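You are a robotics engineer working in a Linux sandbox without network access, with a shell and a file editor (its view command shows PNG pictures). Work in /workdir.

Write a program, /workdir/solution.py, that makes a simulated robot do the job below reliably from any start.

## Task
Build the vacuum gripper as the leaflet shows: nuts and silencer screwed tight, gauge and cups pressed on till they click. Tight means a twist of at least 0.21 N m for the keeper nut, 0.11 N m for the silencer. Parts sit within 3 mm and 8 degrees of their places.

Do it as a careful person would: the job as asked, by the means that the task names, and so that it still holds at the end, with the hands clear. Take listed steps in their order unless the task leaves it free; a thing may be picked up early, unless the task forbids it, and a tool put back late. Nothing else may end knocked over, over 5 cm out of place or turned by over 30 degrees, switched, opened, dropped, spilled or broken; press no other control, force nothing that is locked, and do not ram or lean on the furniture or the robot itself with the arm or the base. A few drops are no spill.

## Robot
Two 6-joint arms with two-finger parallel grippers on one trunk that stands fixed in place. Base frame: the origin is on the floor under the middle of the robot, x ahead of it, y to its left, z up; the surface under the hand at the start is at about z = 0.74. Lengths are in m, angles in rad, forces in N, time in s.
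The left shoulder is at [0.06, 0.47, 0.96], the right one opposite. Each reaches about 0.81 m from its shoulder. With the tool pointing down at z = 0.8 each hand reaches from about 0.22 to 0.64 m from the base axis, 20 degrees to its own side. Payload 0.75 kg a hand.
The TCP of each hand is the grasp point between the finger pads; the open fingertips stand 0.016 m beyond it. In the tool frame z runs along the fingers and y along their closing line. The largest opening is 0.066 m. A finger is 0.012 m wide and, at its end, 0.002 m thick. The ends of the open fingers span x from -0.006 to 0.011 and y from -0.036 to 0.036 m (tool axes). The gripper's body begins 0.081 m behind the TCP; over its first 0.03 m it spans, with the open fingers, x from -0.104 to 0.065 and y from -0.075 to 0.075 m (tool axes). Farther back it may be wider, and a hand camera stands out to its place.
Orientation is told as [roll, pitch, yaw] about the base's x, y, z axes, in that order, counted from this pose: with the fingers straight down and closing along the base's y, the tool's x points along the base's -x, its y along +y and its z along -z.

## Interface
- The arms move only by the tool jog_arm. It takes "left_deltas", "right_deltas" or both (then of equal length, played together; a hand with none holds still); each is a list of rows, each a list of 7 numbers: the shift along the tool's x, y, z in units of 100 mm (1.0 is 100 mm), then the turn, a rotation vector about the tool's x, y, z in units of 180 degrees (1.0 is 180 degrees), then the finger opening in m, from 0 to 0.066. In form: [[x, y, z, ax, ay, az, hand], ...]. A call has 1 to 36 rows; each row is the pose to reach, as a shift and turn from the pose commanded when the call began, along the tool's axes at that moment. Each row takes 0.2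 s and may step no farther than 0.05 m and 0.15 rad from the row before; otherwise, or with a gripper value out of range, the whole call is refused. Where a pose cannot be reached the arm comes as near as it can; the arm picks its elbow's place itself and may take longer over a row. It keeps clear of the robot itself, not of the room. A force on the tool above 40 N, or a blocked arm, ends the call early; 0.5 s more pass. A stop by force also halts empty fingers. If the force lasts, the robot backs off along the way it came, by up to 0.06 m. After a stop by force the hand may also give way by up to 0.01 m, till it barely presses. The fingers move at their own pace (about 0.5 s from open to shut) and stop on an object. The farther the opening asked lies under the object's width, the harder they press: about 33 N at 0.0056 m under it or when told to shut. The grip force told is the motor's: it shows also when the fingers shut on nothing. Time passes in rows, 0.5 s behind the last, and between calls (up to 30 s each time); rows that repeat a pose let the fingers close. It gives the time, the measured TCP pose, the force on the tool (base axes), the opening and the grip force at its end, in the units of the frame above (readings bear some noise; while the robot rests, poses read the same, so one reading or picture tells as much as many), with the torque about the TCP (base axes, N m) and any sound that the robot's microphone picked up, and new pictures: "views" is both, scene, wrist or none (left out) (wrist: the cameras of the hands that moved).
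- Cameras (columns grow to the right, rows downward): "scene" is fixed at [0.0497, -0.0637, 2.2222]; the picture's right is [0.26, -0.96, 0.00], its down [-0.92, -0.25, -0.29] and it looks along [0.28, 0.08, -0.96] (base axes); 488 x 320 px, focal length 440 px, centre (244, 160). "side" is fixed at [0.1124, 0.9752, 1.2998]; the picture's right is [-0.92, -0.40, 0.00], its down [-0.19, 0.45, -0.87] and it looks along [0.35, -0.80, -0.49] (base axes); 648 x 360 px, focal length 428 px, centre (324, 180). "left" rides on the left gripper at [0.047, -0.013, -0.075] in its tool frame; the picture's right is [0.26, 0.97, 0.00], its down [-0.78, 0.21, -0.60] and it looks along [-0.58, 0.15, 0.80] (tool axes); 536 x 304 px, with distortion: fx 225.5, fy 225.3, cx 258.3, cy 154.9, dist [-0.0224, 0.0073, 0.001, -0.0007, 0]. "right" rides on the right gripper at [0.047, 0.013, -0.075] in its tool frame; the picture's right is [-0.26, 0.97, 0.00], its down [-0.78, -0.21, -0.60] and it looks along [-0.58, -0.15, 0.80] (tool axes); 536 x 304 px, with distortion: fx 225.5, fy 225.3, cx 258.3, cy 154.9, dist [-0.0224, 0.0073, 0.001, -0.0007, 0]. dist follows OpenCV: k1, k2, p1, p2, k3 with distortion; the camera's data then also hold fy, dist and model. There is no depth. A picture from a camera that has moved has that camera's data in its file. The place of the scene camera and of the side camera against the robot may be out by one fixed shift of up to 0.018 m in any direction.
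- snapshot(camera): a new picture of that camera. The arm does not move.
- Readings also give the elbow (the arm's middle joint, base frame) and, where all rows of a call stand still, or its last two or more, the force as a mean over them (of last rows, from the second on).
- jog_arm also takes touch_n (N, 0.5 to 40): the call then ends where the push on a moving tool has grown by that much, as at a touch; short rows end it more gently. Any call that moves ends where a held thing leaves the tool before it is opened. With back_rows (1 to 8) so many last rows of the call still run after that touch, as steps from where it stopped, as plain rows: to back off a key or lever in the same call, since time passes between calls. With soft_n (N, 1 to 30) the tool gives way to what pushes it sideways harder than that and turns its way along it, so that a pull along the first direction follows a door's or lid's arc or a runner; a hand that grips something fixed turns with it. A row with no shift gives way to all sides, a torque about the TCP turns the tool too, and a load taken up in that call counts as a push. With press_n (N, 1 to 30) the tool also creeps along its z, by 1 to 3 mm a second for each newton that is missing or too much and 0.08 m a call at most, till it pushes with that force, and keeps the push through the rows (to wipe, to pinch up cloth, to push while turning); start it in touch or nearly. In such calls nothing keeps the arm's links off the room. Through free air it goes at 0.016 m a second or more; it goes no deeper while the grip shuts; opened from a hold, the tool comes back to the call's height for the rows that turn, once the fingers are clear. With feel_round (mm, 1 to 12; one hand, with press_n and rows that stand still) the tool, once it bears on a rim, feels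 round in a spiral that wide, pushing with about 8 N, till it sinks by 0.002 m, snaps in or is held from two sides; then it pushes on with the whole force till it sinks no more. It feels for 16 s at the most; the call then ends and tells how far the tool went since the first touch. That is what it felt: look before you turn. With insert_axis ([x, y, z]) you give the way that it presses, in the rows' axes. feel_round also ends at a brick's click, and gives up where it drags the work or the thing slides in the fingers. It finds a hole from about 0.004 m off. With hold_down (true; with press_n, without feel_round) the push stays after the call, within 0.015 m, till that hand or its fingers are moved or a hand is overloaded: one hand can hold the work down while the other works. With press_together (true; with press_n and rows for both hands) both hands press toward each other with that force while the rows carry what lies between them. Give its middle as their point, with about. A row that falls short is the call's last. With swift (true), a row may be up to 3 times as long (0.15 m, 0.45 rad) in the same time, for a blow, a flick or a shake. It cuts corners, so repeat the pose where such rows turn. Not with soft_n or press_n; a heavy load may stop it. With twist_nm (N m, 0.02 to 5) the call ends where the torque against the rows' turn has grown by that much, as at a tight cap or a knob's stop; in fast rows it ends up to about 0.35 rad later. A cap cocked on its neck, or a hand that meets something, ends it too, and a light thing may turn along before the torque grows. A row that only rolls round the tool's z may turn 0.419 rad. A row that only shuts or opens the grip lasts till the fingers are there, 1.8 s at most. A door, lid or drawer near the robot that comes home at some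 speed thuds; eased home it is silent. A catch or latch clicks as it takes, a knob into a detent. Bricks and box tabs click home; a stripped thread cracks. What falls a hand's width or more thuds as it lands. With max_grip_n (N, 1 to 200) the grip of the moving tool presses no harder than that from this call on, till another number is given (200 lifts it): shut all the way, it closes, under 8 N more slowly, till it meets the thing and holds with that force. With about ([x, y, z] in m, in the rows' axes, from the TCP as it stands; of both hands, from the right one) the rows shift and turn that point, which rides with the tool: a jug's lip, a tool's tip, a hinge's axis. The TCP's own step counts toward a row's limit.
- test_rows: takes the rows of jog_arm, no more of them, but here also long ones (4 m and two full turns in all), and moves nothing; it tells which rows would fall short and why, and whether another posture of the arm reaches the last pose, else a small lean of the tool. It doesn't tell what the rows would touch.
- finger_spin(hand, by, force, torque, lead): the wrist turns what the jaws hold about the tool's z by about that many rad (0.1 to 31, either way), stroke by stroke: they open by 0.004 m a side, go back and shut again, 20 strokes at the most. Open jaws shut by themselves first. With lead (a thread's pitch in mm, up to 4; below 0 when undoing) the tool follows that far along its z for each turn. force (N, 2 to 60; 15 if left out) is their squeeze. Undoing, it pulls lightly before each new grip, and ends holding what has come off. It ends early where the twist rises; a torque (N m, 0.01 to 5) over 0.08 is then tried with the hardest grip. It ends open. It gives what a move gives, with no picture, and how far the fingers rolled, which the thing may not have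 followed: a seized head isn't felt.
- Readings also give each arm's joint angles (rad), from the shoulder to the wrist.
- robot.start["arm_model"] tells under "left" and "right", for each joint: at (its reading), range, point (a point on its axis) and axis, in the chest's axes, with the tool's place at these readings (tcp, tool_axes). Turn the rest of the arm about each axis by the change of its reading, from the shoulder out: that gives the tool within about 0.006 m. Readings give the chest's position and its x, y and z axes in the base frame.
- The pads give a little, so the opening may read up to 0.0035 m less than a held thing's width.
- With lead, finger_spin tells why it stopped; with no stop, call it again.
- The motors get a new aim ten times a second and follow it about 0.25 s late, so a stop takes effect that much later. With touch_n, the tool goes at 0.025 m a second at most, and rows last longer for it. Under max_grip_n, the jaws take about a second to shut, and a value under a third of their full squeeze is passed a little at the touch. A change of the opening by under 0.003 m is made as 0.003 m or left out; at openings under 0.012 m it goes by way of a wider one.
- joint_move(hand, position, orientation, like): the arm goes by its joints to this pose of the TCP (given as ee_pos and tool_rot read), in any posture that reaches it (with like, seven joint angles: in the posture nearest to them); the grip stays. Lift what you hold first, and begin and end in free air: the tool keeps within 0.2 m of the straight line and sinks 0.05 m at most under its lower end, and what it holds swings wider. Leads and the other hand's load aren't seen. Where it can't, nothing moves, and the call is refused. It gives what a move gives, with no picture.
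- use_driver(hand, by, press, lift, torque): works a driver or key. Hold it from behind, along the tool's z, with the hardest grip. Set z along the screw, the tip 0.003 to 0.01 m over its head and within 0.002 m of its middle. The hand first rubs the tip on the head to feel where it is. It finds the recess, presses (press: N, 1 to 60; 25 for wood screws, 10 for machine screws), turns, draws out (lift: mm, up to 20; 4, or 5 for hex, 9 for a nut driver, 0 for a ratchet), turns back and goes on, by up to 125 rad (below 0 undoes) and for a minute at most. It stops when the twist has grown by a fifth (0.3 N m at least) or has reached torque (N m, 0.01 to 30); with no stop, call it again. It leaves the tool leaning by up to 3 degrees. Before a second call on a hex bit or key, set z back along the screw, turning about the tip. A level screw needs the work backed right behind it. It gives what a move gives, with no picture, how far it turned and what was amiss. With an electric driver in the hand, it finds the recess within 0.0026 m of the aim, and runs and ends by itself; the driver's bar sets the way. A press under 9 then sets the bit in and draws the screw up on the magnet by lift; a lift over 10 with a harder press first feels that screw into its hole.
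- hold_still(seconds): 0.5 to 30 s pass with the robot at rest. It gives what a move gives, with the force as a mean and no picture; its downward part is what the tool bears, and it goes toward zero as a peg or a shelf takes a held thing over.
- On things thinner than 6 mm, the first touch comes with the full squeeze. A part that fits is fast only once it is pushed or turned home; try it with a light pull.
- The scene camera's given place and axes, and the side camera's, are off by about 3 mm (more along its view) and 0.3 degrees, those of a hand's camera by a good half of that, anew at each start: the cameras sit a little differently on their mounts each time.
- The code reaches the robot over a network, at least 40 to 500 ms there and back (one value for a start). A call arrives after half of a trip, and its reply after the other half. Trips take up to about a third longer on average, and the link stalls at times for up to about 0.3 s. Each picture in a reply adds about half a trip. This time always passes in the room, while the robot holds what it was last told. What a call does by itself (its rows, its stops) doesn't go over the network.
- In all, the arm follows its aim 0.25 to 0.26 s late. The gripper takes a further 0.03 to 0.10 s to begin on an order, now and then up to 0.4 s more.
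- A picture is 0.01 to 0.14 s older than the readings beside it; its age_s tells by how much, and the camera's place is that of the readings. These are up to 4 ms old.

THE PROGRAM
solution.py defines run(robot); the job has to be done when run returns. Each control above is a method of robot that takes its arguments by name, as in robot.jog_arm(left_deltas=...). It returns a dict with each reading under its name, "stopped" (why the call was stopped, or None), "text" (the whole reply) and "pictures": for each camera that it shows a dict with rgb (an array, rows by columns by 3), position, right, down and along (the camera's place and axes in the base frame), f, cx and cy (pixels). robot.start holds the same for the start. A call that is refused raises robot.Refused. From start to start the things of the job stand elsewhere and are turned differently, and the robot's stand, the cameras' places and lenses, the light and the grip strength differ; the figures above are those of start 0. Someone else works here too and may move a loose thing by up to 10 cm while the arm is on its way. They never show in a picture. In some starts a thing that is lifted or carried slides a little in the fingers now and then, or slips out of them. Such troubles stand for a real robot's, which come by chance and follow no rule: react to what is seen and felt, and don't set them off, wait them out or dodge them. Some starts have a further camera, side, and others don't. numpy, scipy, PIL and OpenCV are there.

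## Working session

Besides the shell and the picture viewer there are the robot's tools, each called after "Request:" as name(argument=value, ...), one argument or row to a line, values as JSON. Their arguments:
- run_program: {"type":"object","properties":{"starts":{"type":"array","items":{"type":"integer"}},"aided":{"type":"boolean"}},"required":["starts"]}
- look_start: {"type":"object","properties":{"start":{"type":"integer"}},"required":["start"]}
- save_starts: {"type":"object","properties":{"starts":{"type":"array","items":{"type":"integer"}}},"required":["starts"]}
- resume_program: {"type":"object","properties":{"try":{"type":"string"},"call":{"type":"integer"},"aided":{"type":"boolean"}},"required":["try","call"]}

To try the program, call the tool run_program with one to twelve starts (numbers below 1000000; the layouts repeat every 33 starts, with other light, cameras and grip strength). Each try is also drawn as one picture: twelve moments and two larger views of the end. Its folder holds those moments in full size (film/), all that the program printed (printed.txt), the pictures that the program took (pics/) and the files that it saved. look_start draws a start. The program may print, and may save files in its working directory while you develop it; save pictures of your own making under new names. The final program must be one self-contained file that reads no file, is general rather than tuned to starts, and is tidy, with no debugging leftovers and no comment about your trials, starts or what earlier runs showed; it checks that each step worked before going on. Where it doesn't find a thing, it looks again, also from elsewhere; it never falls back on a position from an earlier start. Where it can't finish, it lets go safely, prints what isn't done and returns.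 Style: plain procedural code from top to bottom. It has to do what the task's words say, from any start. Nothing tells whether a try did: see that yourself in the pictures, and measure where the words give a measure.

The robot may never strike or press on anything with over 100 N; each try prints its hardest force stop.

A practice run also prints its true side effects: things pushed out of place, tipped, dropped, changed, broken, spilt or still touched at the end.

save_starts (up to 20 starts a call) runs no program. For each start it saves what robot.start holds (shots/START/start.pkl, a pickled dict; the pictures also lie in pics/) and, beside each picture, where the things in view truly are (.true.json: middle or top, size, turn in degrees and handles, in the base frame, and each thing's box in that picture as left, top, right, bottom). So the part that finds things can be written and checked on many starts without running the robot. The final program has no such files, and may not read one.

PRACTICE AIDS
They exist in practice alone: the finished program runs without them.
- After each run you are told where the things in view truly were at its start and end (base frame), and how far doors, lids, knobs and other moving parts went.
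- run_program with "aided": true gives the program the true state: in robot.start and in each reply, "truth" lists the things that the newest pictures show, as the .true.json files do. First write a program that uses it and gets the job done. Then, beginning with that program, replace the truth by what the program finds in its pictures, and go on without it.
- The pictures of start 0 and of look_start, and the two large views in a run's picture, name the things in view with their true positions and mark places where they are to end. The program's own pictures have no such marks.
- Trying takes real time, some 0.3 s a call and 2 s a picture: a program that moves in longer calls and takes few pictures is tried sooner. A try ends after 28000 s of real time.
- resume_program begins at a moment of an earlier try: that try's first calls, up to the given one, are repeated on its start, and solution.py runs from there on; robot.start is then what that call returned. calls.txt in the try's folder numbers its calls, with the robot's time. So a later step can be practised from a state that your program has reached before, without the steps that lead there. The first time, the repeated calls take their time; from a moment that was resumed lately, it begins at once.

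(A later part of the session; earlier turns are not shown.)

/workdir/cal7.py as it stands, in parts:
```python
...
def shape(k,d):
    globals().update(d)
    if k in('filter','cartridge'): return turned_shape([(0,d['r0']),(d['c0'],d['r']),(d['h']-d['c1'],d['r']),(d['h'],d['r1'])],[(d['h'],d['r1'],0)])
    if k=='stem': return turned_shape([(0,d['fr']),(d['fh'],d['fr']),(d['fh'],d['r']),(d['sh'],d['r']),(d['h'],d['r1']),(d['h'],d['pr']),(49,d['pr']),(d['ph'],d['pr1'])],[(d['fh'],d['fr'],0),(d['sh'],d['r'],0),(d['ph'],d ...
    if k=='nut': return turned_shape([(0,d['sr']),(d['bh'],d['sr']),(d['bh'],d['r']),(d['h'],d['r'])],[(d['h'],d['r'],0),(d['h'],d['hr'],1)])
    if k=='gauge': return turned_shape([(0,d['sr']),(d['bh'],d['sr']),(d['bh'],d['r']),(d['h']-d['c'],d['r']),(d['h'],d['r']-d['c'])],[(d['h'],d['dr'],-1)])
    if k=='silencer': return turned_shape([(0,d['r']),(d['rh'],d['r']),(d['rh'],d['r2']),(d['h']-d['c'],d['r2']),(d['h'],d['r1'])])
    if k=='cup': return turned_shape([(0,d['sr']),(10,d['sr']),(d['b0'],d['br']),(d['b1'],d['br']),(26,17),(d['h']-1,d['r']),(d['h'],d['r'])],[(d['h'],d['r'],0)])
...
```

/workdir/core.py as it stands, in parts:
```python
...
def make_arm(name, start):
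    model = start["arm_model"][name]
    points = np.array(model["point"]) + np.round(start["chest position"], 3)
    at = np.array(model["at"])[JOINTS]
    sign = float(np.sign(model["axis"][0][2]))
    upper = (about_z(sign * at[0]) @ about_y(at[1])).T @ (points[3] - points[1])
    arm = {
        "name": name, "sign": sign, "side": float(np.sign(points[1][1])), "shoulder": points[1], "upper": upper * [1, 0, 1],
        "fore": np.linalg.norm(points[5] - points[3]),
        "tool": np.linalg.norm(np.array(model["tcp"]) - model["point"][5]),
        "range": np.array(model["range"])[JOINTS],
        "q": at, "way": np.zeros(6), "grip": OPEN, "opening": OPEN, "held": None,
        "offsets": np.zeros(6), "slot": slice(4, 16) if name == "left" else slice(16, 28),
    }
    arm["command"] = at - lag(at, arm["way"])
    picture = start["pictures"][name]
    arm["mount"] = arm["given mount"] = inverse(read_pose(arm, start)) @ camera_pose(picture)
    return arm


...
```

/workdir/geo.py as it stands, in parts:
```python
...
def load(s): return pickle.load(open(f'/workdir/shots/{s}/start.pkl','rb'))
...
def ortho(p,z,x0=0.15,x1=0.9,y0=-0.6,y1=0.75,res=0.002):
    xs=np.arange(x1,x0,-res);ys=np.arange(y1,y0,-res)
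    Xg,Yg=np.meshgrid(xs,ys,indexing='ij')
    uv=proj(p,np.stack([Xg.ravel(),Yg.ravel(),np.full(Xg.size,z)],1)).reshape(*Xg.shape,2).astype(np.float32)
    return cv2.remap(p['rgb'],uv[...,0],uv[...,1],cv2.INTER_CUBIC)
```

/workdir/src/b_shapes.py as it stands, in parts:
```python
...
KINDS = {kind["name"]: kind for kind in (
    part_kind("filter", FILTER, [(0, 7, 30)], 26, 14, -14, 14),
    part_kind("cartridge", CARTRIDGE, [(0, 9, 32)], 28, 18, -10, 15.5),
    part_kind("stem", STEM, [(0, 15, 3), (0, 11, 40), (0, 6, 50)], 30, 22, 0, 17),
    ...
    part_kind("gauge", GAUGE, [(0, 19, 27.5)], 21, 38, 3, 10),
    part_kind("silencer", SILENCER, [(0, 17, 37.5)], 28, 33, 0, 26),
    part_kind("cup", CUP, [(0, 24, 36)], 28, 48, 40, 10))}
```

Request:
run_program(
  starts=[0,4,12],
  aided=true,
)

```text
start 0: the program ran to its end; ended at 340 s after 191 calls; force stops 0; side effects: none; picture: runs/019_start0/film.png
truly, at the start (base frame, m): bronze filter middle [0.628, 0.326, 0.755], turned 137.0 degrees; cup stem middle [0.276, 0.515, 0.765], turned -95.0 degrees; bronze filter middle [0.464, 0.302, 0.755], turned -126.0 degrees; cup stem middle [0.57, 0.592, 0.765], turned 141.0 degrees; bronze filter middle [0.332, 0.14, 0.755], turned -10.0 degrees; cup stem middle [0.392, 0.415, 0.765], turned -36.0 degrees; bronze filter middle [0.456, 0.509, 0.755], turned -3.0 degrees; cup stem middle [0.319, 0.08, 0.765], turned 104.0 degrees; keeper bar middle [0.418, -0.158, 0.745], turned 83.0 degrees; keeper bar middle [0.315, -0.249, 0.745], turned 85.0 degrees; ejector cartridge middle [0.497, 0.405, 0.756], turned 8.0 degrees; bellows cup middle [0.6, 0.092, 0.758], turned -62.0 degrees; bellows cup middle [0.667, -0.318, 0.758], turned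 82.0 degrees; bellows cup middle [0.38, -0.397, 0.758], turned 1.0 degrees; bellows cup middle [0.527, -0.261, 0.758], turned -42.0 degrees; keeper nut middle [0.508, -0.102, 0.75], turned 4.0 degrees
truly, at the end (base frame, m): bronze filter middle [0.628, 0.326, 0.755], turned 137.0 degrees; cup stem middle [0.276, 0.515, 0.765], turned -95.0 degrees; bronze filter middle [0.464, 0.302, 0.755], turned -126.0 degrees; cup stem middle [0.57, 0.592, 0.765], turned 141.0 degrees; bronze filter middle [0.332, 0.14, 0.755], turned -10.0 degrees; cup stem middle [0.392, 0.415, 0.765], turned -36.0 degrees; bronze filter middle [0.456, 0.509, 0.755], turned -3.0 degrees; cup stem middle [0.319, 0.08, 0.765], turned 104.0 degrees; keeper bar middle [0.418, -0.158, 0.745], turned 83.0 degrees; keeper bar middle [0.315, -0.249, 0.745], turned 85.0 degrees; ejector cartridge middle [0.484, -0.017, 0.79], turned -134.0 degrees; bellows cup middle [0.6, 0.092, 0.758], turned -62.0 degrees; bellows cup middle [0.667, -0.318, 0.758], turned 82.0 degrees; bellows cup middle [0.38, -0.397, 0.758], turned 1.0 degrees; bellows cup middle [0.527, -0.261, 0.758], turned -42.0 degrees; keeper nut middle [0.508, -0.102, 0.75], turned 4.0 degrees

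start 4: the program ran to its end; ended at 255 s after 207 calls; force stops 0; side effects: none; picture: runs/019_start4/film.png
truly, at the start (base frame, m): bronze filter middle [0.374, 0.07, 0.755], turned 49.0 degrees; cup stem middle [0.45, 0.368, 0.765], turned -172.0 degrees; bronze filter middle [0.486, 0.223, 0.755], turned -84.0 degrees; cup stem middle [0.51, 0.449, 0.765], turned -121.0 degrees; bronze filter middle [0.331, 0.186, 0.755], turned 26.0 degrees; cup stem middle [0.609, -0.005, 0.765], turned 114.0 degrees; bronze filter middle [0.282, 0.147, 0.755], turned 94.0 degrees; cup stem middle [0.293, 0.075, 0.765], turned -118.0 degrees; keeper bar middle [0.435, -0.431, 0.745], turned 116.0 degrees; keeper bar middle [0.339, -0.349, 0.745], turned 94.0 degrees; ejector cartridge middle [0.413, 0.233, 0.756], turned -60.0 degrees; bellows cup middle [0.494, -0.271, 0.758], turned 166.0 degrees; bellows cup middle [0.667, -0.378, 0.758], turned 129.0 degrees; bellows cup middle [0.603, -0.095, 0.758], turned 57.0 degrees; bellows cup middle [0.304, -0.101, 0.758], turned 1.0 degrees; keeper nut middle [0.587, -0.309, 0.75], turned 5.0 degrees
truly, at the end (base frame, m): bronze filter middle [0.374, 0.07, 0.755], turned 49.0 degrees; cup stem middle [0.446, 0.07, 0.811], turned 155.0 degrees; cup stem middle [0.51, 0.449, 0.765], turned -121.0 degrees; bronze filter middle [0.331, 0.186, 0.755], turned 26.0 degrees; cup stem middle [0.609, -0.005, 0.765], turned 114.0 degrees; bronze filter middle [0.282, 0.147, 0.755], turned 94.0 degrees; cup stem middle [0.293, 0.075, 0.765], turned -118.0 degrees; keeper bar middle [0.435, -0.431, 0.745], turned 116.0 degrees; keeper bar middle [0.339, -0.349, 0.745], turned 94.0 degrees; ejector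 cartridge middle [0.413, 0.233, 0.756], turned -60.0 degrees; bellows cup middle [0.494, -0.271, 0.758], turned 166.0 degrees; bellows cup middle [0.667, -0.378, 0.758], turned 129.0 degrees; bellows cup middle [0.603, -0.095, 0.758], turned 57.0 degrees; bellows cup middle [0.446, 0.07, 0.844], turned 22.0 degrees; keeper nut middle [0.587, -0.309, 0.75], turned 5.0 degrees; keeper nut middle [0.555, -0.432, 0.75], turned 141.0 degrees

start 12: the program ran to its end; ended at 312 s after 148 calls; force stops 0; side effects: none; picture: runs/019_start12/film.png
truly, at the start (base frame, m): bronze filter middle [0.505, 0.286, 0.755], turned -66.0 degrees; cup stem middle [0.285, 0.245, 0.765], turned -120.0 degrees; bronze filter middle [0.461, 0.391, 0.759], turned 18.0 degrees; cup stem middle [0.495, 0.019, 0.765], turned -77.0 degrees; bronze filter middle [0.524, 0.107, 0.755], turned -83.0 degrees; cup stem middle [0.196, 0.121, 0.765], turned 62.0 degrees; bronze filter middle [0.546, 0.498, 0.755], turned -67.0 degrees; cup stem middle [0.599, 0.266, 0.765], turned 73.0 degrees; keeper bar middle [0.368, -0.307, 0.745], turned 75.0 degrees; keeper bar middle [0.218, -0.239, 0.745], turned -99.0 degrees; ejector cartridge middle [0.194, 0.185, 0.756], turned -25.0 degrees; bellows cup middle [0.535, -0.395, 0.758], turned 112.0 degrees; bellows cup middle [0.451, -0.274, 0.758], turned -175.0 degrees; bellows cup middle [0.22, -0.032, 0.758], turned 87.0 degrees; bellows cup middle [0.446, -0.524, 0.758], turned -9.0 degrees; keeper nut middle [0.512, -0.098, 0.75], turned 174.0 degrees
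truly, at the end (base frame, m): bronze filter middle [0.505, 0.286, 0.755], turned -66.0 degrees; cup stem middle [0.285, 0.245, 0.765], turned -120.0 degrees; bronze filter middle [0.461, 0.391, 0.759], turned 18.0 degrees; cup stem middle [0.495, 0.019, 0.765], turned -77.0 degrees; bronze filter middle [0.524, 0.107, 0.755], turned -83.0 degrees; cup stem middle [0.196, 0.121, 0.765], turned 62.0 degrees; bronze filter middle [0.546, 0.498, 0.755], turned -67.0 degrees; cup stem middle [0.599, 0.266, 0.765], turned 73.0 degrees; keeper bar middle [0.368, -0.307, 0.745], turned 75.0 degrees; keeper bar middle [0.218, -0.239, 0.745], turned -99.0 degrees; ejector cartridge middle [0.194, 0.185, 0.756], turned -25.0 degrees; bellows cup middle [0.535, -0.395, 0.758], turned 112.0 degrees; bellows cup middle [0.451, -0.274, 0.758], turned -175.0 degrees; bellows cup middle [0.22, -0.032, 0.758], turned 87.0 degrees; bellows cup middle [0.446, -0.524, 0.758], turned -9.0 degrees; keeper nut middle [0.345, 0.001, 0.81], turned -62.0 degrees
```

```bash
cd /workdir; sed -n '/PLAN gauge/,/PLACED gauge/p' runs/019_start0/notes.txt | grep -v "  held\| take \|offer" | cut -c1-220 | sed 's/ M \[[^]]*\]//; s/trim \[[^]]*\] //'; sed -n '/PLAN silencer/,$p' runs/019_start0/notes.txt | grep -v "  held\| take \|offer" | cut -c1-230 | sed 's/trim \[[^]]*\] //'
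```

```text
  43/50 #19 PLAN gauge (0, 118) left True 0.65 lean 20 from [607 190] to [488 211]
  66/75 #27 closed 36.0
  79/98 #36 entered 7.4 F [2.0, -1.0, 4.0] op 36.0 
  80/99 #37 press 2.0 h 5.0 d [0.9 0.6 -0][-1 -2 -2] F [3.0, -1.0, 3.0] op 36.0 
  81/101 #38 press 1.1 h 3.4 d [0.1 1 -0][-1 -4 -5] F [4.0, -2.0, 3.0] op 36.0 
  82/104 #39 press 1.0 h 2.2 d [0.5 0.6 -0][-1 -0 -3] F [-5.0, 4.0, 3.0] op 36.0 
  82/105 #40    cam-read m0.97 n18 s0 [-0.3 -0.3 -0.4] [-1 2 0] held m0.90 n109 s0 [0.1 -0 -0.2][0 -0 -0] [0 0.2 5] 
  84/108 #41 press 1.3 h 1.1 d [0.5 0.3 -0][-0 -4 -1] F [2.0, 1.0, 6.0] op 36.0 
  85/110 #42 press 1.7 h 1.2 d [0.8 0.1 -0][-1 -6 -2] F [-2.0, 3.0, 7.0] op 36.0 
  87/112 #43 press 3.4 h 0.5 d [0.6 0.9 -0][-1 -5 -3] F [2.0, 1.0, 13.0] op 36.0 
  87/114 #44    cam-read m0.97 n18 s0 [0.2 -0.8 0.1] [-3 -1 -2] held m0.89 n109 s0 [0.1 -0 -0.2][-0 0 0] [0.7 0.1 3.7] 
  89/117 #45 press 4.1 h 1.6 d [0.3 0.3 -0][-1 -5 -1] F [2.0, 1.0, 7.0] op 36.0 
  90/118 #46 press 6.0 h 0.6 d [0.1 0.5 -0][-1 -4 1] F [1.0, 2.0, 10.0] op 36.0 
  91/120 #47 press 6.5 h 0.6 d [0.2 0.5 -0][-2 -4 4] F [-2.0, 5.0, 9.0] op 36.0 
  91/121 #48    cam-read m0.98 n19 s0 [0.2 -0.4 0.2] [-1 -1 -1] held m0.89 n109 s0 [0.1 -0 -0.2][1 1 -0] [0.3 0.1 4] 
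  93/124 #49 press 8.6 h 0.7 d [0.3 0.7 -0][-0 -5 3] F [0.0, 3.0, 12.0] op 36.0 
  94/126 #50 press 11.0 h 1.1 d [0.5 0.3 -0][-1 -4 1] F [-1.0, 4.0, 12.0] op 36.0 
  95/128 #51 press 13.6 h -0.0 d [-0.2 0.9 -0][-1 -4 2] F [17.0, -6.0, 12.0] op 36.0  heard: snap
  95/129 #52    cam-read m0.95 n18 s0 [0.3 -0.6 0.3] [-3 -2 -1] held m0.88 n108 s0 [0.1 -0.1 -0.3][1 6 -0] [0 0.2 3.5] 
  97/132 #53 press 14.0 h 0.0 d [-0.1 0.5 -0][-3 -5 1] F [4.0, 3.0, 13.0] op 36.0 
  98/134 #54 press 16.9 h 0.0 d [0.4 1.3 -0][-2 -5 1] F [7.0, -0.0, 17.0] op 36.0 
  99/136 #55 press 20.1 h 0.1 d [0.1 0.6 -0][-1 -6 -0] F [9.0, -2.0, 21.0] op 36.0 
  99/137 #56    cam-read m0.95 n18 s0 [0.1 -0.4 0.1] [-1 -1 -1] held m0.88 n108 s0 [0.2 -0 -0.3][0 9 -0] [0.2 0.2 3.4] 
 101/140 #57 press 23.6 h 0.1 d [0.2 0.8 -0][-2 -7 3] F [9.0, -1.0, 24.0] op 36.0 
 102/142 #58 press 27.4 h -0.0 d [-0.2 0.9 -0][-1 -4 3] F [10.0, -0.0, 22.0] op 36.0 
 103/144 #59 press 31.5 h -0.0 d [-0.2 0.9 -0][-1 -4 3] F [13.0, -3.0, 27.0] op 36.0 
 103/145 #60    cam-read m0.96 n18 s0 [0.3 -0.6 0.3] [-2 -2 -2] held m0.88 n108 s0 [0.2 -0 -0.3][1 11 -0] [-0 0.2 3.5] 
 105/150 #62    cam-read m0.95 n19 s0 [0.2 -0.1 0.2] [-1 -2 -0] held m0.88 n109 s0 [0.1 -0 -0.3][-0 6 0] [0.4 0.3 2.9] 
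 107/153 #63 pull -4 -0.5 F [9.0, -5.0, -9.0] op 36.0 
 108/155 #64 pull -8 -0.5 F [2.0, -0.0, -14.0] op 36.0 
 112/161 #68 PLACED gauge m0.70 n26 s0 m0.90 n167 s3 [-0.4 118.4 1.7] [-3 5] 
 168/250 #109 PLAN silencer (0, -118) left True 1.11 lean 30 from [357 175] to [487 -24]
 185/272 #118 closed 32.9
 186/275 #120 {25: 60, 30: 80, 35: 100, 40: 30, 45: 20}
 199/298 #127 entered 8.0 F [2.0, -3.0, 3.0] M [0.15, 0.14, 0.13] op 32.5 
 200/300 #128 press 1.0 h 6.5 d [0.4 0.2 -0][-2 -1 4] F [9.0, -14.0, -2.0] M [0.21, 0.07, 0.07] op 33.3 
 201/303 #129 press 1.0 h 5.7 d [0 0 0][-6 1 9] F [8.0, -10.0, -2.0] M [0.1, 0.07, 0.11] op 32.5 
 202/305 #130 press 1.7 h 6.0 d [0.8 0.4 -0][-6 -5 9] F [3.0, -4.0, 4.0] M [-0.25, 0.08, -0.03] op 32.5 
 204/307 #131 press 3.4 h 5.5 d [0.2 0.5 -0][-6 -3 6] F [9.0, -13.0, 10.0] M [0.07, 0.11, 0.18] op 32.5 
 204/309 #132    cam-read m0.69 n84 s0 [0.4 -0 0.5] [0 -0 3] held m0.84 n87 s1 [0.3 -0.2 0.9][3 -9 -0] [0.6 -0 5.1] 
 208/317 #133 first 1.4 5.4 F [-10.0, 9.0, 5.0] M [-0.09, -0.04, 0.09] op 32.5 
 208/319 #134    cam-read m0.81 n47 s1 [-0.2 0.6 0.2] [-2 -1 0] held m0.77 n81 s1 [0.3 -0.1 0.9][2 -13 -0] [0.2 -0.2 4.8] 
 216/328 #138 SEEN m0.70 n111 s1 [-0.5 -118.1 3.3] [-0 -3] 
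 222/338 #139 miss [1.4 -0.1 1.1] turned -1.74 of 1.75 total 3.1 [-0.3 -1 1.8][-3 -2 2] F [-14.0, 11.0, 3.0] M [0.0, -0.28, 0.12] op 32.5 
 231/356 #141 miss [-0.2 1.2 -1.4] turned -1.73 of 1.75 total 4.9 [0.3 -0.9 -0.4][-5 -4 3] F [-9.0, 5.0, 1.0] M [-0.1, -0.11, 0.14] op 31.8 
 235/361 #143 SEEN m0.76 n122 s0 [-0.4 -118.6 3.4] [-3 0] 
 241/369 #144 miss [0.5 0.2 0.7] turned -1.74 of 1.75 total 6.6 [-0.1 -0.6 0.1][-2 -3 2] F [-12.0, 8.0, 4.0] M [-0.04, -0.22, 0.14] op 32.2 
 250/384 #146 miss [-0.7 -0.5 -0.3] turned -1.74 of 1.75 total 8.3 [-0.4 0.9 -0.8][2 -2 1] F [-13.0, 11.0, 5.0] M [-0.01, -0.25, 0.19] op 32.5 
 254/388 #148 SEEN m0.75 n120 s1 [0.5 -117.6 2.9] [-2 3] 
 260/399 #149 miss [-0.3 -0.8 -0] turned -1.75 of 1.75 total 10.1 [-0.7 0.2 0.4][2 -3 2] F [-17.0, 13.0, 5.0] M [-0.15, -0.35, 0.19] op 31.8 
 269/414 #151 miss [0.9 0.3 0.3] turned -1.75 of 1.75 total 11.8 [0.2 -0.6 -0][2 -4 3] F [-13.0, 10.0, 2.0] M [-0.14, -0.26, 0.22] op 32.5 
 273/419 #153 SEEN m0.72 n115 s1 [0.5 -118.2 2.3] [8 5] 
 278/434 #154 miss [-0.6 -0.4 -0.4] turned -1.74 of 1.75 total 13.6 [-0.2 0.6 -0.1][3 -2 1] F [-14.0, 13.0, 5.0] M [-0.13, -0.35, 0.13] op 32.5 
 287/451 #156 miss [0 0.8 -0.6] turned -1.74 of 1.75 total 15.3 [0.4 -0.6 -0.9][-3 -2 2] F [-11.0, 8.0, 2.0] M [-0.02, -0.32, 0.19] op 31.8 
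 291/457 #158 SEEN m0.66 n106 s0 [0.3 -118.3 1.6] [6 5] 
 297/469 #159 miss [-0.3 -0.6 0.3] turned -1.74 of 1.75 total 17.1 [-0.9 0.2 -0.6][2 -1 0] F [-15.0, 14.0, 5.0] M [-0.08, -0.29, 0.18] op 32.5 
 308/489 #161 miss [-0.2 -0.4 -0] turned -1.70 of 1.75 total 18.8 [0.2 0.8 0][4 10 -7] F [11.0, -8.0, 5.0] M [0.22, 0.36, -0.36] op 32.5 stopped in row 15 (left hand): the torque grew by the amount asked; the commanded pose is now
 309/493 #163 SEEN m0.77 n124 s1 [0.4 -117.9 1.3] [2 -7] 
 316/503 #167 SEEN m0.70 n73 s1 [-0.5 -117.6 -0.1] [8 10] 
 318/508 #169 twist 0.01 -0.002 F [4.0, -8.0, -2.0] M [0.05, -0.04, 0.12] op 32.5  
 320/513 #171 twist 0.02 -0.012 F [7.0, -12.0, -1.0] M [0.37, 0.05, 0.25] op 32.2  
 321/517 #173 twist 0.03 -0.012 F [4.0, -7.0, -3.0] M [0.18, -0.09, 0.25] op 32.2  
 323/521 #175 twist 0.045 -0.026 F [6.0, -11.0, -2.0] M [0.27, 0.03, 0.33] op 32.2  
 324/525 #177 twist 0.06 -0.04 F [10.0, -15.0, -3.0] M [0.18, 0.09, 0.37] op 32.2  
 326/530 #179 twist 0.08 -0.051 F [4.0, -8.0, -3.0] M [0.13, -0.03, 0.43] op 32.2  
 327/535 #181 twist 0.11 -0.077 F [6.0, -10.0, -3.0] M [0.1, -0.01, 0.56] op 32.2  
 329/540 #183 twist 0.15 -0.11 F [8.0, -14.0, -3.0] M [0.34, 0.03, 0.61] op 31.8  
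 331/546 #185 twist 0.25 -0.207 F [11.0, -14.0, -4.0] M [0.25, 0.07, 0.54] op 32.2  
 333/552 #187 twist 0.4 -0.378 F [12.0, -16.0, -5.0] M [0.26, 0.03, 0.23] op 31.8  
 336/558 #189 twist 0.7 -0.669 F [8.0, -10.0, -6.0] M [-0.3, -0.25, 0.33] op 31.8  
 339/564 #192 PLACED silencer m0.73 n51 s3 m0.87 n107 s2 [0.4 -118.1 0.5] [-4 -1] 
```

```bash
cd /workdir; f(){ grep -v "  held\| take \|offer" | cut -c1-230 | sed 's/ M \[[^]]*\]//; s/trim \[[^]]*\] //; s/ d \[[^F]*F/ F/'; }; sed -n '/PLAN cartr/,/PLACED cartr/p' runs/019_start0/notes.txt | f | tail -9; echo; sed -n '/PLAN cup/,$p' runs/019_start4/notes.txt | f | grep -v cam-read; echo; sed -n '/PLAN nut/,/PLACED nut/p' runs/019_start12/notes.txt | grep -v "  held\| take \|offer\|SEEN\|press" | cut -c1-200;  sed -n '/PLAN gauge/,$p' runs/019_start12/notes.txt | f | grep "snap\|PLACED"; grep -c . runs/019_start0/calls.txt
```

```text
 156/226 #98 press 11.5 h 5.1 F [-3.0, 4.0, 13.0] op 16.4 
 157/228 #99 press 14.1 h 4.1 F [4.0, -4.0, 16.0] op 16.4 
 158/231 #100 press 14.6 h 2.7 F [1.0, 1.0, 14.0] op 16.4 
 159/233 #101 press 14.8 h 0.4 F [0.0, 1.0, 15.0] op 16.4 
 160/235 #102 press 13.9 h 1.1 F [-5.0, 5.0, 16.0] op 16.4 
 161/237 #103 press 16.8 h 1.1 F [-6.0, 9.0, 20.0] op 16.4 
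 162/240 #104 press 20.0 h 1.7 F [-2.0, 3.0, 22.0] op 16.4 
 163/242 #105 press 23.5 h 1.5 F [-2.0, 4.0, 25.0] op 16.4 
 168/250 #109 PLACED cartridge m0.76 n151 s3 m0.85 n74 s0 [0 -118 -9.1] [-3 1] TRUE [484 -17] foot 777.0 tilt 1 yaw -123.0

 138/197 #99 PLAN cup (-40, 70) left True 0.27 lean 20 from [304 -101] to [439 71]
 149/210 #106 closed 45.9
 165/240 #119 entered 9.0 F [2.0, -1.0, 2.0] op 45.9 
 166/241 #120 press 2.0 h 5.2 F [-5.0, 5.0, -1.0] op 45.9 
 166/243 #121 press 1.0 h 3.6 F [-7.0, 6.0, 0.0] op 45.9 
 167/245 #122 press 0.9 h 2.3 F [1.0, -1.0, 2.0] op 45.9 
 169/250 #124 press 1.1 h 1.3 F [-8.0, 7.0, 2.0] op 45.9 
 170/253 #125 press 1.6 h 1.6 F [1.0, -2.0, 11.0] op 45.9 
 171/255 #126 press 3.3 h 1.2 F [0.0, 0.0, 8.0] op 45.9 
 172/260 #128 press 4.4 h 1.2 F [1.0, -1.0, 7.0] op 45.9 
 173/262 #129 press 6.3 h 0.8 F [4.0, -5.0, 14.0] op 45.9 
 174/264 #130 press 7.4 h 0.8 F [3.0, -2.0, 13.0] op 45.9 
 176/270 #132 press 9.6 h 1.8 F [4.0, -3.0, 14.0] op 45.9 
 177/273 #133 press 12.1 h 1.8 F [5.0, -5.0, 15.0] op 45.9 
 178/275 #134 press 14.8 h 1.4 F [5.0, -6.0, 18.0] op 45.9 
 180/281 #136 press 16.0 h 0.6 F [5.0, -5.0, 19.0] op 45.9  heard: snap
 180/283 #137 press 16.7 h 0.5 F [-2.0, 2.0, 16.0] op 45.9 
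 181/284 #138 press 19.8 h 0.1 F [-2.0, 2.0, 18.0] op 45.9 
 183/289 #140 press 20.8 h 0.3 F [-3.0, 3.0, 20.0] op 45.9 
 184/291 #141 press 24.4 h -0.8 F [-2.0, 2.0, 23.0] op 45.9 
 185/293 #142 press 24.8 h -0.8 F [0.0, 1.0, 26.0] op 45.9 
 186/298 #144 press 28.8 h -0.1 F [-4.0, 6.0, 25.0] op 45.9 
 189/306 #147 pull -4 3.3 F [4.0, -4.0, -5.0] op 45.9 
 190/308 #148 pull -8 7.1 F [-2.0, 2.0, -7.0] op 45.9 
 194/315 #152 PLACED cup m0.78 n172 s2 m0.78 n149 s0 [-39.3 69.8 40.4] [-3 -1] TRUE [446 69] foot 826.0 tilt 0 yaw 22.0
 194/316 #152 PLAN gauge (0, 118) left True 0.41 lean 0 from [375 425] to [479 119]
 210/334 #163 closed 36.6
 225/363 #174 entered 8.5 F [-7.0, 6.0, 2.0] op 36.6 
 226/365 #175 press 2.0 h 5.6 F [11.0, -9.0, -2.0] op 36.6 
 227/367 #176 press 1.0 h 4.5 F [4.0, -3.0, -4.0] op 36.6 
 228/370 #177 press 1.4 h 1.9 F [11.0, -9.0, -2.0] op 36.6 
 230/375 #179 press 0.4 h 1.6 F [4.0, -3.0, 10.0] op 36.6 
 230/378 #180 press 1.6 h 2.2 F [2.0, -3.0, -1.0] op 36.6 
 231/380 #181 press 3.2 h 1.6 F [6.0, -3.0, 1.0] op 36.6 
 233/385 #183 press 4.1 h 1.6 F [9.0, -7.0, 6.0] op 36.6 
 234/387 #184 press 6.0 h 1.6 F [6.0, -6.0, 11.0] op 36.6 
 235/389 #185 press 8.1 h 2.3 F [12.0, -9.0, 14.0] op 36.6 
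 236/393 #187 press 10.4 h 1.8 F [3.0, -4.0, 12.0] op 36.6 
 237/395 #188 press 11.4 h 1.0 F [-3.0, 4.0, 11.0] op 36.6 
 238/398 #189 press 12.1 h 1.3 F [1.0, -1.0, 5.0] op 36.6 
 240/403 #191 press 14.9 h 2.0 F [3.0, -4.0, 6.0] op 36.6 
 240/405 #192 press 17.8 h 1.8 F [-3.0, 3.0, 16.0] op 36.6 
 241/408 #193 press 19.1 h 1.2 F [2.0, -1.0, 18.0] op 36.6 
 243/413 #195 press 20.0 h 1.8 F [-4.0, 3.0, 19.0] op 36.6 
 244/416 #196 press 23.6 h 0.7 F [8.0, -7.0, 24.0] op 36.6  heard: snap
 245/419 #197 press 24.0 h 0.7 F [7.0, -7.0, 25.0] op 36.6 
 246/424 #199 press 27.9 h -0.4 F [17.0, -15.0, 33.0] op 36.6 
 247/427 #200 press 28.2 h 0.4 F [4.0, -4.0, 30.0] op 36.6 
 250/437 #203 pull -4 1.0 F [6.0, -5.0, -8.0] op 36.6 
 252/440 #204 pull -8 1.0 F [5.0, -3.0, -13.0] op 36.6 
 255/449 #208 PLACED gauge m0.77 n106 s4 m0.81 n136 s0 [0.1 117.9 3.8] [-3 0] 

  43/50 #19 PLAN nut (-40, 0) right True 0.43 lean 10 from [512 -98] to [346 1]
  58/70 #28 closed 28.1
  59/74 #30 {0: 240, 5: 240, 10: 240, 15: 240, 20: 220, 25: 200, 30: 80, 35: 70, 40: 60, 45: 60}
  79/112 #41 entered 9.2 F [-9.0, -14.0, -1.0] M [0.09, -0.1, -0.04] op 28.1 
  83/122 #46    cam-read m0.87 n108 s1 [0 -0.2 0.2] [2 1 -5] held m0.75 n70 s0 [-0.6 0.1 0.3][-1 -7 0] [-0.4 0.2 19.5] TRUE [345 0] foot 806.0 tilt 0 yaw -18.0
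  96/149 #48 first 3.5 5.3 F [-8.0, -13.0, 2.0] M [0.53, -0.25, 0.12] op 28.1 
  96/150 #49    cam-read m0.67 n58 s1 [-0.7 0.2 0.7] [0 -3 -1] held m0.63 n59 s0 [-0.5 0.1 0.1][2 1 -0] [0.3 -0.3 19] TRUE [345 0] foot 806.0 tilt 0 yaw 141.0
 115/174 #54 miss [-0.9 -1.4 0.8] turned -3.79 of 3.80 total 7.3 [1.3 0.8 0][6 -1 -0] F [10.0, 17.0, -0.0] M [-0.04, -0.15, 0.04] op 28.9 
 129/192 #56 miss [0.6 0.1 -0.4] turned -3.79 of 3.80 total 11.1 [-0.2 -0.2 -0.6][-2 4 0] F [7.0, 13.0, 1.0] M [-0.07, 0.15, 0.06] op 28.1 
 144/211 #59 miss [-0.3 0.7 0.5] turned -3.79 of 3.80 total 14.9 [-0.5 -0.9 -1.2][-5 4 -0] F [-1.0, 2.0, -0.0] M [0.27, -0.23, 0.1] op 28.5 
 159/232 #61 miss [0.2 -0.2 1.6] turned -3.80 of 3.80 total 18.7 [-0.5 -0.1 -0.9][4 7 0] F [7.0, 15.0, 0.0] M [-0.07, 0.21, 0.03] op 28.9 
 174/254 #64 miss [-0.9 1.8 -0.4] turned -3.79 of 3.80 total 22.5 [-0.6 -1.4 -0.2][-7 9 0] F [1.0, 2.0, -1.0] M [-0.11, -0.04, 0.1] op 28.9 
 189/277 #66 miss [-0 -0.6 1.5] turned -3.80 of 3.80 total 26.3 [1 -0.4 0.1][4 0 0] F [9.0, 16.0, -0.0] M [-0.2, 0.04, 0.01] op 28.5 
 204/301 #69 miss [-0.3 1.1 -0.2] turned -3.80 of 3.80 total 30.1 [-0.8 -1.2 -1][-1 8 0] F [7.0, 11.0, 0.0] M [-0.16, 0.22, 0.03] op 28.5 
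 217/319 #71 miss [0.6 -0.7 -0.2] turned -2.40 of 3.80 total 32.5 [-0.8 0.1 -0.1][-2 5 -0] F [4.0, 7.0, 2.0] M [-0.15, 0.09, -0.33] op 28.5 stopped in row 21 (right hand): the torque grew by the amoun
 228/337 #79 twist 0.01 0.0 F [2.0, 4.0, 0.0] M [0.12, -0.05, 0.16] op 28.1  TRUE [345 0] foot 800.0 tilt 0 yaw -62.0
 229/340 #81 twist 0.02 0.0 F [2.0, 4.0, -0.0] M [0.12, -0.11, 0.34] op 28.1  TRUE [345 0] foot 800.0 tilt 0 yaw -62.0
 231/343 #83 twist 0.03 -0.005 F [1.0, 0.0, 8.0] M [-0.05, 0.25, 0.43] op 28.1  TRUE [345 0] foot 800.0 tilt 0 yaw -62.0
 232/346 #85 twist 0.045 -0.016 F [-0.0, -1.0, 9.0] M [-0.13, 0.21, 0.42] op 28.1  TRUE [345 0] foot 800.0 tilt 0 yaw -62.0
 234/349 #87 twist 0.06 -0.034 F [1.0, -1.0, 8.0] M [-0.11, 0.31, 0.51] op 28.5  TRUE [345 0] foot 800.0 tilt 0 yaw -62.0
 235/353 #89 twist 0.08 -0.053 F [-2.0, -6.0, 9.0] M [-0.16, 0.27, 0.46] op 28.5  TRUE [345 0] foot 800.0 tilt 0 yaw -62.0
 236/356 #91 twist 0.11 -0.081 F [0.0, -1.0, 11.0] M [-0.01, 0.04, 0.53] op 28.5  TRUE [345 0] foot 800.0 tilt 0 yaw -62.0
 238/360 #93 twist 0.15 -0.12 F [-5.0, -11.0, 7.0] M [0.28, 0.04, 0.49] op 28.5  TRUE [345 0] foot 800.0 tilt 0 yaw -62.0
 240/363 #95 twist 0.25 -0.229 F [-2.0, -7.0, 9.0] M [0.1, -0.11, 0.4] op 28.9  TRUE [345 0] foot 800.0 tilt 0 yaw -62.0
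 242/367 #97 twist 0.4 -0.383 F [-1.0, -9.0, 10.0] M [0.18, 0.0, 0.37] op 28.1  TRUE [345 0] foot 800.0 tilt 0 yaw -62.0
 245/372 #99 twist 0.7 -0.697 F [-1.0, -11.0, 12.0] M [0.15, -0.04, 0.25] op 26.1  TRUE [345 1] foot 800.0 tilt 0 yaw -62.0
 248/376 #102 PLACED nut m0.75 n108 s7 m0.63 n78 s7 [-39.8 0.1 13.6] [2 1] TRUE [345 1] foot 800.0 tilt 0 yaw -62.0
 292/442 #130 press 11.1 h 0.7 F [8.0, -7.0, 15.0] op 36.3  heard: snap
 311/483 #149 PLACED gauge m0.90 n100 s1 m0.86 n146 s0 [-0.1 118.1 3.7] [-1 -5] 
191
```

```bash
cd /workdir; python - <<'E'
s=open('src/b_shapes.py').read()
s=s.replace('26, 14, -14, 14)','29, 14, -14, 14)').replace('28, 18, -10, 15.5)','31, 18, -12, 17.5)').replace('28, 33, 0, 26)','28, 33, 0.5, 21)').replace('28, 48, 40, 10)','28, 47, 40, 10)')
open('src/b_shapes.py','w').write(s)
import geo,cv2,numpy as np,mont
ims=[]
for s in (17,18,7):
    p=geo.load(s)['pictures']['scene'];im=geo.ortho(p,0.75,0.12,0.85,-0.65,0.75,0.0016)
    ims.append(im[...,::-1].copy())
cv2.imwrite('v/a.png',np.vstack([np.hstack(ims[:2]),np.hstack([ims[2],cv2.resize(geo.load(7)['pictures']['scene']['rgb'][...,::-1],ims[0].shape[1::-1],interpolation=cv2.INTER_CUBIC)])]))
E
```

```text
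(no output)
```

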